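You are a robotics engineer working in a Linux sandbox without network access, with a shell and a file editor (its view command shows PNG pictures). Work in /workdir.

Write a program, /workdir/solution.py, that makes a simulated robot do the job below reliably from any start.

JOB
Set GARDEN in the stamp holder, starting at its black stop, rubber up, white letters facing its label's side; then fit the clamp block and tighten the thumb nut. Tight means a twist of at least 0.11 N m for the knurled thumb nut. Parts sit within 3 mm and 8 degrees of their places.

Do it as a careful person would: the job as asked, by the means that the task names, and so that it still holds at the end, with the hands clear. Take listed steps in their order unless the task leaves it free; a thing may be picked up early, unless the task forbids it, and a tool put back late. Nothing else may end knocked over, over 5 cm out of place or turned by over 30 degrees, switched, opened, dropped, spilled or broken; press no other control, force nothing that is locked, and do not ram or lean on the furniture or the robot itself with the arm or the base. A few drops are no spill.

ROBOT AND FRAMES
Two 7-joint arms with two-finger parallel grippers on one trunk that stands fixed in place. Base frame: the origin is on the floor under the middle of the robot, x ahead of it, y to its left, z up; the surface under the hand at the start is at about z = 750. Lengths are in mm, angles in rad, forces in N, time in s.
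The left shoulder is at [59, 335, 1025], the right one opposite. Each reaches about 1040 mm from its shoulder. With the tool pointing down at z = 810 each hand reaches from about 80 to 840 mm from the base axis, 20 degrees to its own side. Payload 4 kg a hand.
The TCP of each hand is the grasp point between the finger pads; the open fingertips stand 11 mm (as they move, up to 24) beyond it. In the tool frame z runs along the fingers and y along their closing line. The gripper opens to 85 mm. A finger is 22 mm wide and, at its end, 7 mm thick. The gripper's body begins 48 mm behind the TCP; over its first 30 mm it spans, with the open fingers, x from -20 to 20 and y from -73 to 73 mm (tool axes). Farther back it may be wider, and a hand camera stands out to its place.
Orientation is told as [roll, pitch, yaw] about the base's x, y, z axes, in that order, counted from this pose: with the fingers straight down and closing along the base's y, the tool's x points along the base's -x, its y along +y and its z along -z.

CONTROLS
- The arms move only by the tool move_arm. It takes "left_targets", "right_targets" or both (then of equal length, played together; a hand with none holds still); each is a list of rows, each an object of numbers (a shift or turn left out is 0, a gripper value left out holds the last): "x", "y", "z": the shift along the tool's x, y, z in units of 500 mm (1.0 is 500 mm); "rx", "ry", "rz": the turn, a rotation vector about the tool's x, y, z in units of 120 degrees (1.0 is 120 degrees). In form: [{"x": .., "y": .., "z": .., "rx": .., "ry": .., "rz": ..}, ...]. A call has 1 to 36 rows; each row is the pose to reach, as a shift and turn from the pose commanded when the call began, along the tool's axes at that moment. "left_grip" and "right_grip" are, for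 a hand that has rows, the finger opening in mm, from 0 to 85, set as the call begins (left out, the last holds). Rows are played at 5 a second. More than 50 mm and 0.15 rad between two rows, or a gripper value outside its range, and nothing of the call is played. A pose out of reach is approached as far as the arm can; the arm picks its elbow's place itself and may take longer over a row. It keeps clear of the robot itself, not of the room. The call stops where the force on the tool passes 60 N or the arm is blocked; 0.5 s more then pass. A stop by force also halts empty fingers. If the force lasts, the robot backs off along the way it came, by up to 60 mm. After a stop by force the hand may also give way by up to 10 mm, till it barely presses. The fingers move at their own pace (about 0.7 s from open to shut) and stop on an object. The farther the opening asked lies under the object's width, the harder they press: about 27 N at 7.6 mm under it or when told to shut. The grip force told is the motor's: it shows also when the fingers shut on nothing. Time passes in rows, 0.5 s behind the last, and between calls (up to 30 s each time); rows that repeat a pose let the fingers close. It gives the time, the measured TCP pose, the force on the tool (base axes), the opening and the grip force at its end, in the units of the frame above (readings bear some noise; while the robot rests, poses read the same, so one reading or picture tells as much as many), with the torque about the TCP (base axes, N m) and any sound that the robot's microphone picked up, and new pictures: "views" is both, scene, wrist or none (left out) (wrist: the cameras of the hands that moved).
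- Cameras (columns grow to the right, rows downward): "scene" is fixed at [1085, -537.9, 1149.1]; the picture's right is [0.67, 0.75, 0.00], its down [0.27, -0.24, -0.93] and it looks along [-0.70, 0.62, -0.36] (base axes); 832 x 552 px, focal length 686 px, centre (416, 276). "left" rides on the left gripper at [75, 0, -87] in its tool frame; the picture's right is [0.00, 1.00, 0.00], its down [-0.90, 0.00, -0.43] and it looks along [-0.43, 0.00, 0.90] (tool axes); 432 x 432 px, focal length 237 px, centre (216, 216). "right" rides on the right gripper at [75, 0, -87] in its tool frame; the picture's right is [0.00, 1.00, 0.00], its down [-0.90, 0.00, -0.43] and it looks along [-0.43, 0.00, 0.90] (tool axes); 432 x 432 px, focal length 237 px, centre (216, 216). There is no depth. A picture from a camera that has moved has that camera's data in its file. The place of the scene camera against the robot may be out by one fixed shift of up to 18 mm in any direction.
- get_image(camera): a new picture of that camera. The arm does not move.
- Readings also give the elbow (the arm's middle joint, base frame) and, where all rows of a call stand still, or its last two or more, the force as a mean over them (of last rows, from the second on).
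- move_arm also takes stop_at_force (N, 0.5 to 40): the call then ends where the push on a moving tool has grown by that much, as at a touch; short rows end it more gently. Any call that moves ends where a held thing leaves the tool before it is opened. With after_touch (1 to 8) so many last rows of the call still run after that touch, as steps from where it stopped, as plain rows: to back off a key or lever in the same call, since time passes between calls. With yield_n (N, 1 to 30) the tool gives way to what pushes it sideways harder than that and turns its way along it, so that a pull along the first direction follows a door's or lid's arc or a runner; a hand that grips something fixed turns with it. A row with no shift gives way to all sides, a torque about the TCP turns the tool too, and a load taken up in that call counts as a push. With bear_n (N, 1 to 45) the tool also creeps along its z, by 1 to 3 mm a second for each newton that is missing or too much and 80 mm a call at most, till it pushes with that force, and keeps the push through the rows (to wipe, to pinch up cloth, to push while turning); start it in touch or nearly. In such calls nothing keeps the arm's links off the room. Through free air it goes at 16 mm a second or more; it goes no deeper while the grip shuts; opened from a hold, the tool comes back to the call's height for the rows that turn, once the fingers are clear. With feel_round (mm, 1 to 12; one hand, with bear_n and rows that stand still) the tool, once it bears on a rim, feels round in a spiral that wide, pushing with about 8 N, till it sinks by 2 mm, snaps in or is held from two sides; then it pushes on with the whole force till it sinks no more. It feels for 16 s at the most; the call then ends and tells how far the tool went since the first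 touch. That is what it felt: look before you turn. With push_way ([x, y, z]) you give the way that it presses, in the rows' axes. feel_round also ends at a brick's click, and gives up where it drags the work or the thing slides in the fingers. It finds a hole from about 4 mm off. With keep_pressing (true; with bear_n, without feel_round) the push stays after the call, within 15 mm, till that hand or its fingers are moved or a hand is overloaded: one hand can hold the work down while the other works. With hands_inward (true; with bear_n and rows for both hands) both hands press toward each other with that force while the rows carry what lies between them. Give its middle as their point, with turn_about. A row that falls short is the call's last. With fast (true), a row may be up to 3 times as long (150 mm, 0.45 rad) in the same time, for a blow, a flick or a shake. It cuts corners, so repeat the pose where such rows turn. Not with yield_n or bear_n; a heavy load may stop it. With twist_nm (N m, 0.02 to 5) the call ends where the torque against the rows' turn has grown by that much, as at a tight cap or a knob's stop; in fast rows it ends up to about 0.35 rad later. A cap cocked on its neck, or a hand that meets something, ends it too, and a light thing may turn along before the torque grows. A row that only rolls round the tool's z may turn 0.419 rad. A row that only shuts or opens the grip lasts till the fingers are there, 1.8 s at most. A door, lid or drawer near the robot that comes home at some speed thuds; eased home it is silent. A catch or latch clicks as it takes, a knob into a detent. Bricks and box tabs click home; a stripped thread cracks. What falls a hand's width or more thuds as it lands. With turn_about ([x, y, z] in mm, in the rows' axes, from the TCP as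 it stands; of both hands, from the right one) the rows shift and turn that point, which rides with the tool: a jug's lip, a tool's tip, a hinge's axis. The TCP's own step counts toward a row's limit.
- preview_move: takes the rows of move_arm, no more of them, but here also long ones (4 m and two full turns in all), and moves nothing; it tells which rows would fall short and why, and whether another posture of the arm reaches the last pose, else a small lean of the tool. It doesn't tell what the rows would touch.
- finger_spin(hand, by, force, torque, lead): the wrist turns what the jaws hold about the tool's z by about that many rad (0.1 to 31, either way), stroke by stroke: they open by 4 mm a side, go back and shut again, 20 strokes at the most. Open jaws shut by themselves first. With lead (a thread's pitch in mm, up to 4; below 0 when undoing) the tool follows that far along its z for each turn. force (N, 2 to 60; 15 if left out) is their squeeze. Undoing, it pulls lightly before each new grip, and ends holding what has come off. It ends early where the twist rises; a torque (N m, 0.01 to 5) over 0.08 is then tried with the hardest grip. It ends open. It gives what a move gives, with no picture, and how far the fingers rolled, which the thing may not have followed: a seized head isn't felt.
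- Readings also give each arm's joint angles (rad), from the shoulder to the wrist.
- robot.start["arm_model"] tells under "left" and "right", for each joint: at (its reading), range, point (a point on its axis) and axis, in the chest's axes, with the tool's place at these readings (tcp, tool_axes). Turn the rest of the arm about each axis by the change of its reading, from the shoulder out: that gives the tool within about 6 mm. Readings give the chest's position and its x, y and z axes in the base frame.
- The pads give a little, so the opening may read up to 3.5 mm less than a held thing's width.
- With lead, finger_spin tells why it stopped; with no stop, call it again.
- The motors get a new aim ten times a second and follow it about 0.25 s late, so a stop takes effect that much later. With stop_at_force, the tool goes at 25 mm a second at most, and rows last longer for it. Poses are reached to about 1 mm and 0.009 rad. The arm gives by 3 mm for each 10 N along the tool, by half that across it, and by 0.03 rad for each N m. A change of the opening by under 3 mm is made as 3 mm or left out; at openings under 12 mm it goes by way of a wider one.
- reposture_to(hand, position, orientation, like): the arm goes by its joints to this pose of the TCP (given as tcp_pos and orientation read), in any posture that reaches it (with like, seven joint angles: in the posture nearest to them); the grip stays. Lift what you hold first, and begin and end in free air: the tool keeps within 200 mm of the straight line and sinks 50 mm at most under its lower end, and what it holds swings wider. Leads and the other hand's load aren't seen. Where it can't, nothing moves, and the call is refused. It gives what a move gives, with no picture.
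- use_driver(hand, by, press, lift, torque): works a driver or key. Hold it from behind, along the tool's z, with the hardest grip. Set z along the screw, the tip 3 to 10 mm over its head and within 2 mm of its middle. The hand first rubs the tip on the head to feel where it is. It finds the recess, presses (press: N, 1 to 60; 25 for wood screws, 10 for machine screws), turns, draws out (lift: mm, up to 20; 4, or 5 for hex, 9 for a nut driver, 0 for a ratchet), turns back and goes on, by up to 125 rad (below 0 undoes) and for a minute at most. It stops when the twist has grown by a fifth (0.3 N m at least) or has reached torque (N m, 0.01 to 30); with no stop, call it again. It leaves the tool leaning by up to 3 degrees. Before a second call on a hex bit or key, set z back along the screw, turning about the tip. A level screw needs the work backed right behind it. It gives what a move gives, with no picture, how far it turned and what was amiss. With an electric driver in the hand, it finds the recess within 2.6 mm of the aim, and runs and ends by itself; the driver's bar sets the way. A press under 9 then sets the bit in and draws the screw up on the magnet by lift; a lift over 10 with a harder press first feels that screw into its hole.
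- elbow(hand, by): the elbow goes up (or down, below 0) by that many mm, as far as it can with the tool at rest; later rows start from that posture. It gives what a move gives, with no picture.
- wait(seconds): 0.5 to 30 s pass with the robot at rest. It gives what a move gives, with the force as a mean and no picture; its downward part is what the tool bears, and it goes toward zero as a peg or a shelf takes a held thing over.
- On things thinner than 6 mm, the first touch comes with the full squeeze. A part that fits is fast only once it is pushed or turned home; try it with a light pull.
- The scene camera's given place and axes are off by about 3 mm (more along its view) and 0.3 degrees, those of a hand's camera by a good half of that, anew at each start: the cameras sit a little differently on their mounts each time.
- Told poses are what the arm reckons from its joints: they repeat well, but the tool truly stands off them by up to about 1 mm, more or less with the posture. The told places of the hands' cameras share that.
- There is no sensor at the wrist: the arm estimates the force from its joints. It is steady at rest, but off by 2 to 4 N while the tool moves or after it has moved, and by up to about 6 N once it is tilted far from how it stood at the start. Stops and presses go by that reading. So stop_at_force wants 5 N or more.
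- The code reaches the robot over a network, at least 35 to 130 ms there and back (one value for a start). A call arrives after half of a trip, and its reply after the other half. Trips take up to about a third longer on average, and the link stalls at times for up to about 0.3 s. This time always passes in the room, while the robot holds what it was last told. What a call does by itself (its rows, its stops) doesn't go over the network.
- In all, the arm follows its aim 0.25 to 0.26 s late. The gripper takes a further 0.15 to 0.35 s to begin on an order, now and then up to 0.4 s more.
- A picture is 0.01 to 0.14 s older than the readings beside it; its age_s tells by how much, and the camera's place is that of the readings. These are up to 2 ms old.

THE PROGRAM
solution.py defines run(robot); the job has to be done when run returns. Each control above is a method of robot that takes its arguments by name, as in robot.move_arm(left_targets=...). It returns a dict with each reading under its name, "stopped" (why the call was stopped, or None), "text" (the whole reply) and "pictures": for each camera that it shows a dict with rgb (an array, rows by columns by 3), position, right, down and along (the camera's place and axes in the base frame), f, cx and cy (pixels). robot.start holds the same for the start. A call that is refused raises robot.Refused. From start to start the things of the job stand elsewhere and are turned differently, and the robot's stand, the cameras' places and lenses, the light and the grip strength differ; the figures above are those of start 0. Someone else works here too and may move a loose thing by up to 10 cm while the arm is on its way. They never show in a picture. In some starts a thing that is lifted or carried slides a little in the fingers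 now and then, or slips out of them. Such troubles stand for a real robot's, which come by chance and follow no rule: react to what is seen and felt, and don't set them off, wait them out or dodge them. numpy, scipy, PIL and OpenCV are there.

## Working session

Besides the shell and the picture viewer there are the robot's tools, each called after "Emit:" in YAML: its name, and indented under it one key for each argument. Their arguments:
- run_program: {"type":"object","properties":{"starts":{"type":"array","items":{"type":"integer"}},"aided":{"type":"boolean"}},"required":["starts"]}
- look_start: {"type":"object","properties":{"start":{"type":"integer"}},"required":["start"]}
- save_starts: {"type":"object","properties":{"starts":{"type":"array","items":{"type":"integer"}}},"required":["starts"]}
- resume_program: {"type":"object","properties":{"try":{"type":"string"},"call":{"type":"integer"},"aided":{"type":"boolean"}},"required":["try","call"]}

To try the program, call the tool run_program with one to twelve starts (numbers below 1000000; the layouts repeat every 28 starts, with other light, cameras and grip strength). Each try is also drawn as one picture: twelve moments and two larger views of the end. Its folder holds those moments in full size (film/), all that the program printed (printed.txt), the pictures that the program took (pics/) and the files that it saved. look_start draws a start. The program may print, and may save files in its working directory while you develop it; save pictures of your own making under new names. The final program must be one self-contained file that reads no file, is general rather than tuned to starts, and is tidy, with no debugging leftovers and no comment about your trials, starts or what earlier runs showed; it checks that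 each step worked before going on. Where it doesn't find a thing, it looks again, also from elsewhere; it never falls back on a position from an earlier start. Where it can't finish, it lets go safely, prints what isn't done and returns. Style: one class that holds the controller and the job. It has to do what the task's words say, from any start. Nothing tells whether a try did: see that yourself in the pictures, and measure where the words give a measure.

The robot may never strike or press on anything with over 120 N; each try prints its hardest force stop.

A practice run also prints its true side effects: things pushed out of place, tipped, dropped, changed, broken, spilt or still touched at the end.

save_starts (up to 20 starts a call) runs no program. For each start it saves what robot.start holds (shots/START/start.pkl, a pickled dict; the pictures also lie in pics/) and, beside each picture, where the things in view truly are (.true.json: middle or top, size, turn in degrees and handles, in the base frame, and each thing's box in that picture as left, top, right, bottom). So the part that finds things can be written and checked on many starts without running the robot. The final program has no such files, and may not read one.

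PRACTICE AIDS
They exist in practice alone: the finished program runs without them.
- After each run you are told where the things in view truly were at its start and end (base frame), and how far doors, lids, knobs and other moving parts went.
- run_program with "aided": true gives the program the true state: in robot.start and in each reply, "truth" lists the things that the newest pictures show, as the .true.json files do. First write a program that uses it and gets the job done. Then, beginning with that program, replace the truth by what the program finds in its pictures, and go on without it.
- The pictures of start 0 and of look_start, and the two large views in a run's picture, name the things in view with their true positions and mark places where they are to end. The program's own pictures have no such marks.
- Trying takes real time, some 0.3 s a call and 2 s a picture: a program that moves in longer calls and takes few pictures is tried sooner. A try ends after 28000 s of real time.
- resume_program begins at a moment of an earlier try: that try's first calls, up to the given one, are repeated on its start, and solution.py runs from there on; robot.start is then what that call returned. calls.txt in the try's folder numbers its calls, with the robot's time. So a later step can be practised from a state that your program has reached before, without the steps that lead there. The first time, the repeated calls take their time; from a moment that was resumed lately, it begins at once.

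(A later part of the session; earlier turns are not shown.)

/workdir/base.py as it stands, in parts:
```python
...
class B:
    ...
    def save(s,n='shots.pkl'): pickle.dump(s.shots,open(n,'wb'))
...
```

```bash
cd /workdir; cat > /tmp/meas.py <<'E'
import numpy as np
R={
28011:[(693,218,82),(682,139,82),(685,159,82),(688,179,82),(690,199,82),(693,219,82),(696,238,82),(701,281,82),(701,282)],
28013:[(624,-88,80),(611,-167,80),(614,-147,80),(617,-128,80),(621,-108,80),(624,-88,80),(628,-69,80),(635,-26,-100),(635,-25)],
28015:[(617,-94,105),(637,-171,105),(632,-151,105),(627,-132,104),(622,-112,104),(617,-93,104),(612,-74,104),(601,-31,-76),(601,-32)],
28016:[(655,28,68),(625,-46,68),(632,-27,68),(640,-8,68),(647,10,68),(655,28,68),(663,47,68),(680,87,-112),(680,87)],
28018:[(627,83,87),(622,3,87),(623,23,87),(624,43,87),(625,63,87),(627,83,87),(628,103,87),(630,147,87),(630,147)],
28019:[(633,-36,80),(619,-115,80),(622,-95,79),(626,-75,80),(630,-56,79),(634,-36,79),(636,-16,79),(644,27,-101),(644,27)],
28023:[(550,58,126),(597,-7,127),(585,9,127),(573,25,127),(561,41,127),(550,58,127),(538,74,127),(512,109,-54),(512,109)],
28024:[(647,111,-110),(675,186,-110),(668,168,-110),(661,149,-110),(654,130,-110),(647,111,-110),(641,93,-110),(625,51,-110),(625,51)],
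28025:[(651,-36,79),(635,-114,79),(639,-94,79),(643,-75,79),(647,-55,79),(650,-35,79),(655,-16,79),(663,27,-102),(663,27)],
28027:[(674,148,78),(658,70,78),(663,90,78),(666,109,78),(671,129,78),(674,149,78),(678,168,78),(687,211,78),(687,211)],
28017:[(660,76,-98),(671,156,-98),(668,136,-98),(665,116,-98),(663,96,-98),(660,76,-98),(657,57,-98),(651,13,82),(651,13)],
28026:[(633,2,94),(639,-77,94),(638,-57,94),(636,-37,94),(635,-17,94),(634,3,94),(632,23,94),(630,67,94),(629,66)]}
xs=[-80.5+20*k for k in range(6)]+[63.6,63.6]
for s,(h,*P) in R.items():
    u=np.array([np.cos(np.radians(h[2])),np.sin(np.radians(h[2]))])
    e=[np.linalg.norm(np.array(p[:2])-h[:2]-x*u) for p,x in zip(P,xs)]
    a=[abs(p[2]-h[2]) for p in P[:6]]+[abs((P[6][2]-h[2]+90)%180-90)]
    print(s,'worst %.1f mm, %d deg'%(max(e),max(a)))
E
python3 /tmp/meas.py; cat > /tmp/last1.py <<'E'
import sys,glob,os
from PIL import Image, ImageDraw
runs=sorted(glob.glob('runs/03[56]_*'))
S=400
im=Image.new('RGB',(S*4,S*3))
for k,r in enumerate(runs):
    p=sorted(glob.glob(f'{r}/pics/*.png'),key=lambda p:int(os.path.basename(p).split('_')[0]))[-1]
    q=Image.open(p).resize((S,S)); ImageDraw.Draw(q).text((3,3),r,fill=(255,255,0)); im.paste(q,((k%4)*S,(k//4)*S))
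im.save('/tmp/m3.png')
im=Image.new('RGB',(416*4,276*3))
for k,r in enumerate(runs):
    q=Image.open(sorted(glob.glob(f'{r}/film/*.png'))[-1]).resize((416,276)); ImageDraw.Draw(q).text((3,3),r,fill=(255,255,0)); im.paste(q,((k%4)*416,(k//4)*276))
im.save('/tmp/m4.png')
E
python3 /tmp/last1.py; md5sum solution.py runs/036_start28026/solution.py runs/035_start28011/solution.py; grep -n "#" solution.py | cut -c1-150
```

```text
28011 worst 1.5 mm, 0 deg
28013 worst 1.0 mm, 0 deg
28015 worst 1.8 mm, 1 deg
28016 worst 1.6 mm, 0 deg
28018 worst 1.0 mm, 0 deg
28019 worst 1.2 mm, 1 deg
28023 worst 1.1 mm, 1 deg
28024 worst 0.8 mm, 0 deg
28025 worst 1.7 mm, 1 deg
28027 worst 2.0 mm, 0 deg
28017 worst 0.6 mm, 0 deg
28026 worst 2.1 mm, 0 deg
1ced5df3dd0620ed8abdd5c366f56824  solution.py
1ced5df3dd0620ed8abdd5c366f56824  runs/036_start28026/solution.py
1ced5df3dd0620ed8abdd5c366f56824  runs/035_start28011/solution.py
20:# The table and the craft board on it.
26:# The holder's frame has its origin in the middle of its bounding box, x from the stop to the
27:# stud and the label on the -y side. A block's z points to its rubber, its white letter to -y.
35:# ------------------------------------------------------------------------------------ geometry
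119:# ------------------------------------------------------------------------------ gripper and arm
204:# --------------------------------------------------------------------------- models of the parts
206:# Pictures are balanced so that the board's mat has this RGB value. Each colour is then a middle
207:# and a spread of log(red / green) and log(green / blue).
358:# The letters of the set as they stand on the rubber, one character to a square mm.
362:|  .+#####+   |    .###     | .#######+.  |  ######+.   |  ########+  |
363:| .###+.+###  |    +###+    | +##++++###  | .###++###.  |  ###+++++.  |
364:| +#+    .+#  |    #####    | +#+     ##. | .##.   +##. |  ##.        |
365:|.##.         |   .##.##.   | +#+     ##. | .##     +#+ |  ##.        |
366:|.##          |   +#. +#+   | +##    .##. | .##     .## |  ###.....   |
367:|.##    .+++. |   ##. .##   | +########+  | .##     .## |  ########.  |
368:|.##    +#### |  .##..+##.  | +#######+   | .##     .## |  ##+.....   |
369:|.##.     +## |  +#######+  | +##   ##+   | .##     +#+ |  ##.        |
370:| ##+     .## | .###+++###  | +#+   .##.  | .##    .##. |  ##.        |
371:| .##+. ..##+ | +##     ##. | +#+    +#+  | .##+..+##+  |  ##+......  |
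372:|  .#######+  | +#.     +#+ | .#+     ##. | .#######+   |  #########. |
375:| .##+    .#. |  .######+   |  .#######.  | +#########  |
376:| .###.   .#+ | .##+...###  |  +##. .+##  |  ..+###..   |
377:| .###+   .#+ | ##+    .##+ |  ##+    ..  |     ##+     |
378:| .####.  .#+ |.##.     +## |  ###.       |     ##+     |
379:| .#+.##  .#+ |+##      .## |  .####+.    |     ##+     |
380:| .#+ +#+ .#+ |+##      .##.|   .+#####.  |     ##+     |
381:| .#+  ##.+#+ |+##      .## |      .+###. |     ##+     |
382:| .#+  .####+ |.##.     +## |        .##+ |     ##+     |
383:| .#+   +###+ | ##+     ##+ |  ++     ##+ |     ##+     |
384:| .#+   .###+ | .##+...###  |  ###...+##. |     ##+     |
385:| .#.    +##. |  .######+   |  .#######.  |     +#.     |
388:# The eight turns that leave a block's outline as it is.
399:    glyphs = [np.float32([[" .+#".index(mark) / 3 for mark in row] for row in glyph])
411:# -------------------------------------------------------------------------------------- pictures
514:# ---------------------------------------------------------------------------------- finding parts
643:# The ways a part can rest: its axes, the range of its heading and the step to search it with.
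650:# How freely a fit may move a part, by where it is: in mm along some axes and round them at its rim.
847:# ------------------------------------------------------------------------------ planning the moves
851:# The heights of clutter to allow for off the board; the lower ones serve where a part has got among it.
857:# The room that the fingers need along the holder, in its frame.
859:# The turns after which a part is as good as before.
924:# The tool's place for turning the nut, in the holder's frame, with its fingertips just over the clamp.
1112:# ---------------------------------------------------------------------------------------- the job
1115:# The least presence by which a part counts as being there: in general, astray, and if it is held or set.
1117:# Over its place, the height at which a part meets the holder and the one that it is lowered to,
1118:# and by how much it may stop short of that without having caught on an edge.
1120:# A block goes in this far from its place and is slid a little farther; the last one closes up the row.
1122:# The clamp keeps this much farther from the row till it is below the last block's top edge.
1124:# The thread's pitch, the twist that the nut has to withstand and that of the last pull, in N m.
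1145:    # The arms.
1235:    # Looking.
1359:    # What is where.
1407:    # Handling the parts.
1532:            # The thread takes the nut from one face only; from the other it slides down the stud.
1552:    # The steps of the job.
1621:        # A nut that meets no stop is not on the thread, and has to be turned over.
```

View /tmp/m3.png

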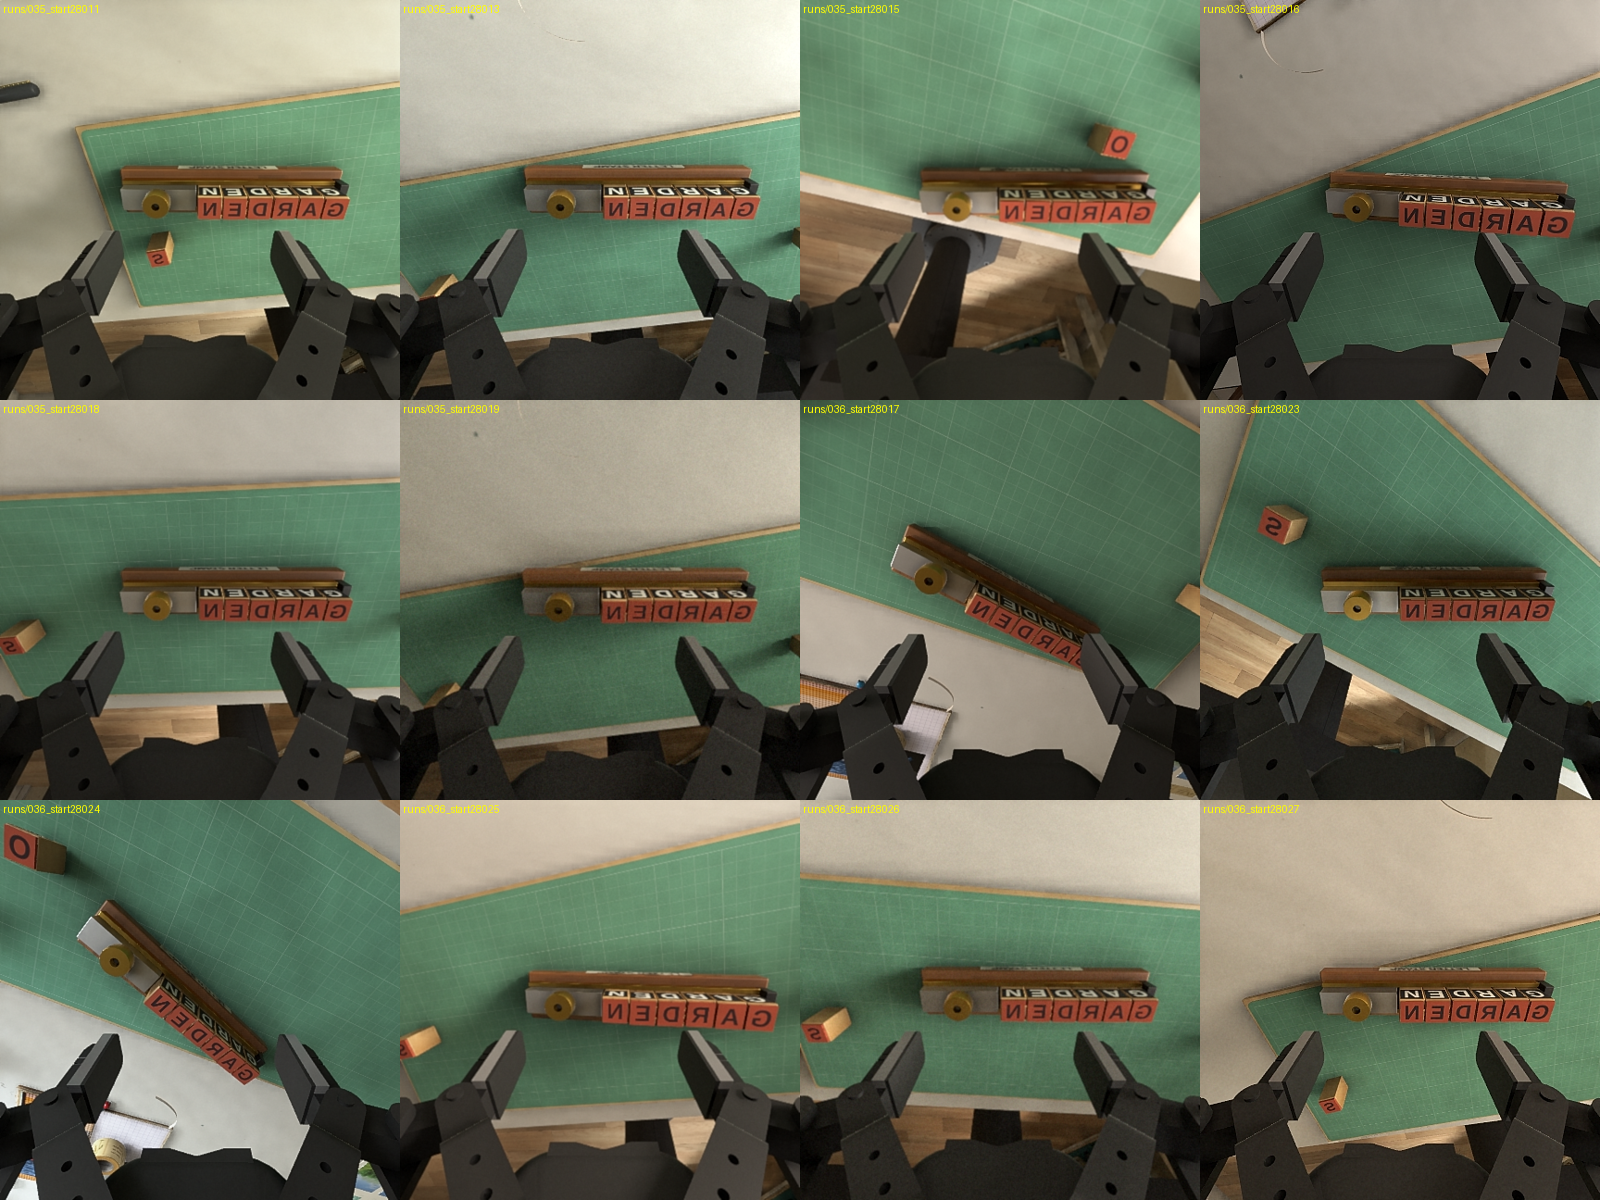

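View /tmp/m4.png

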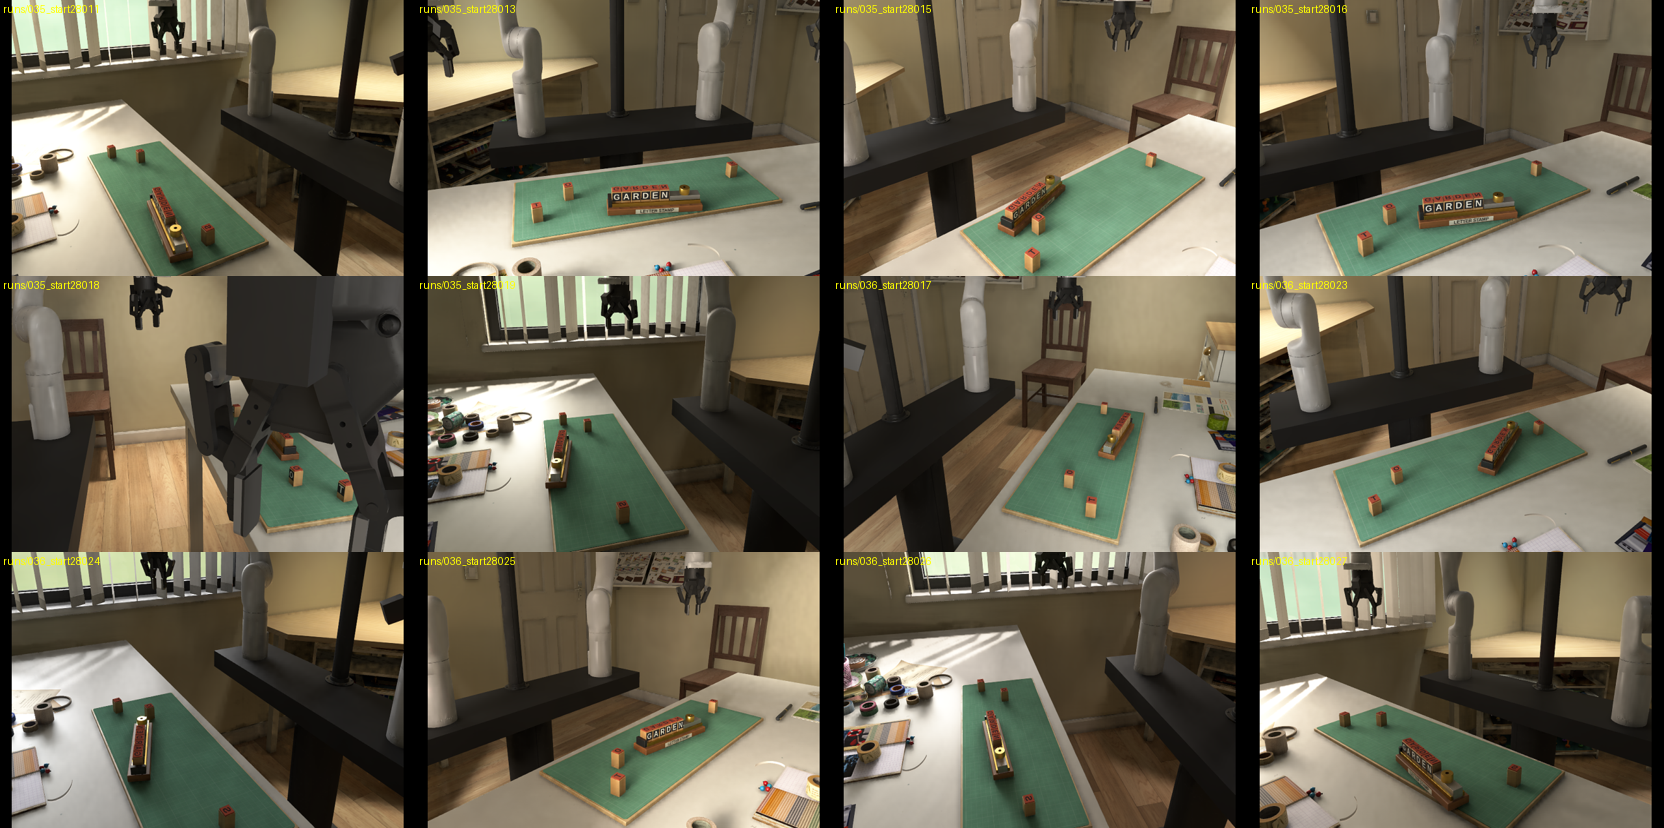

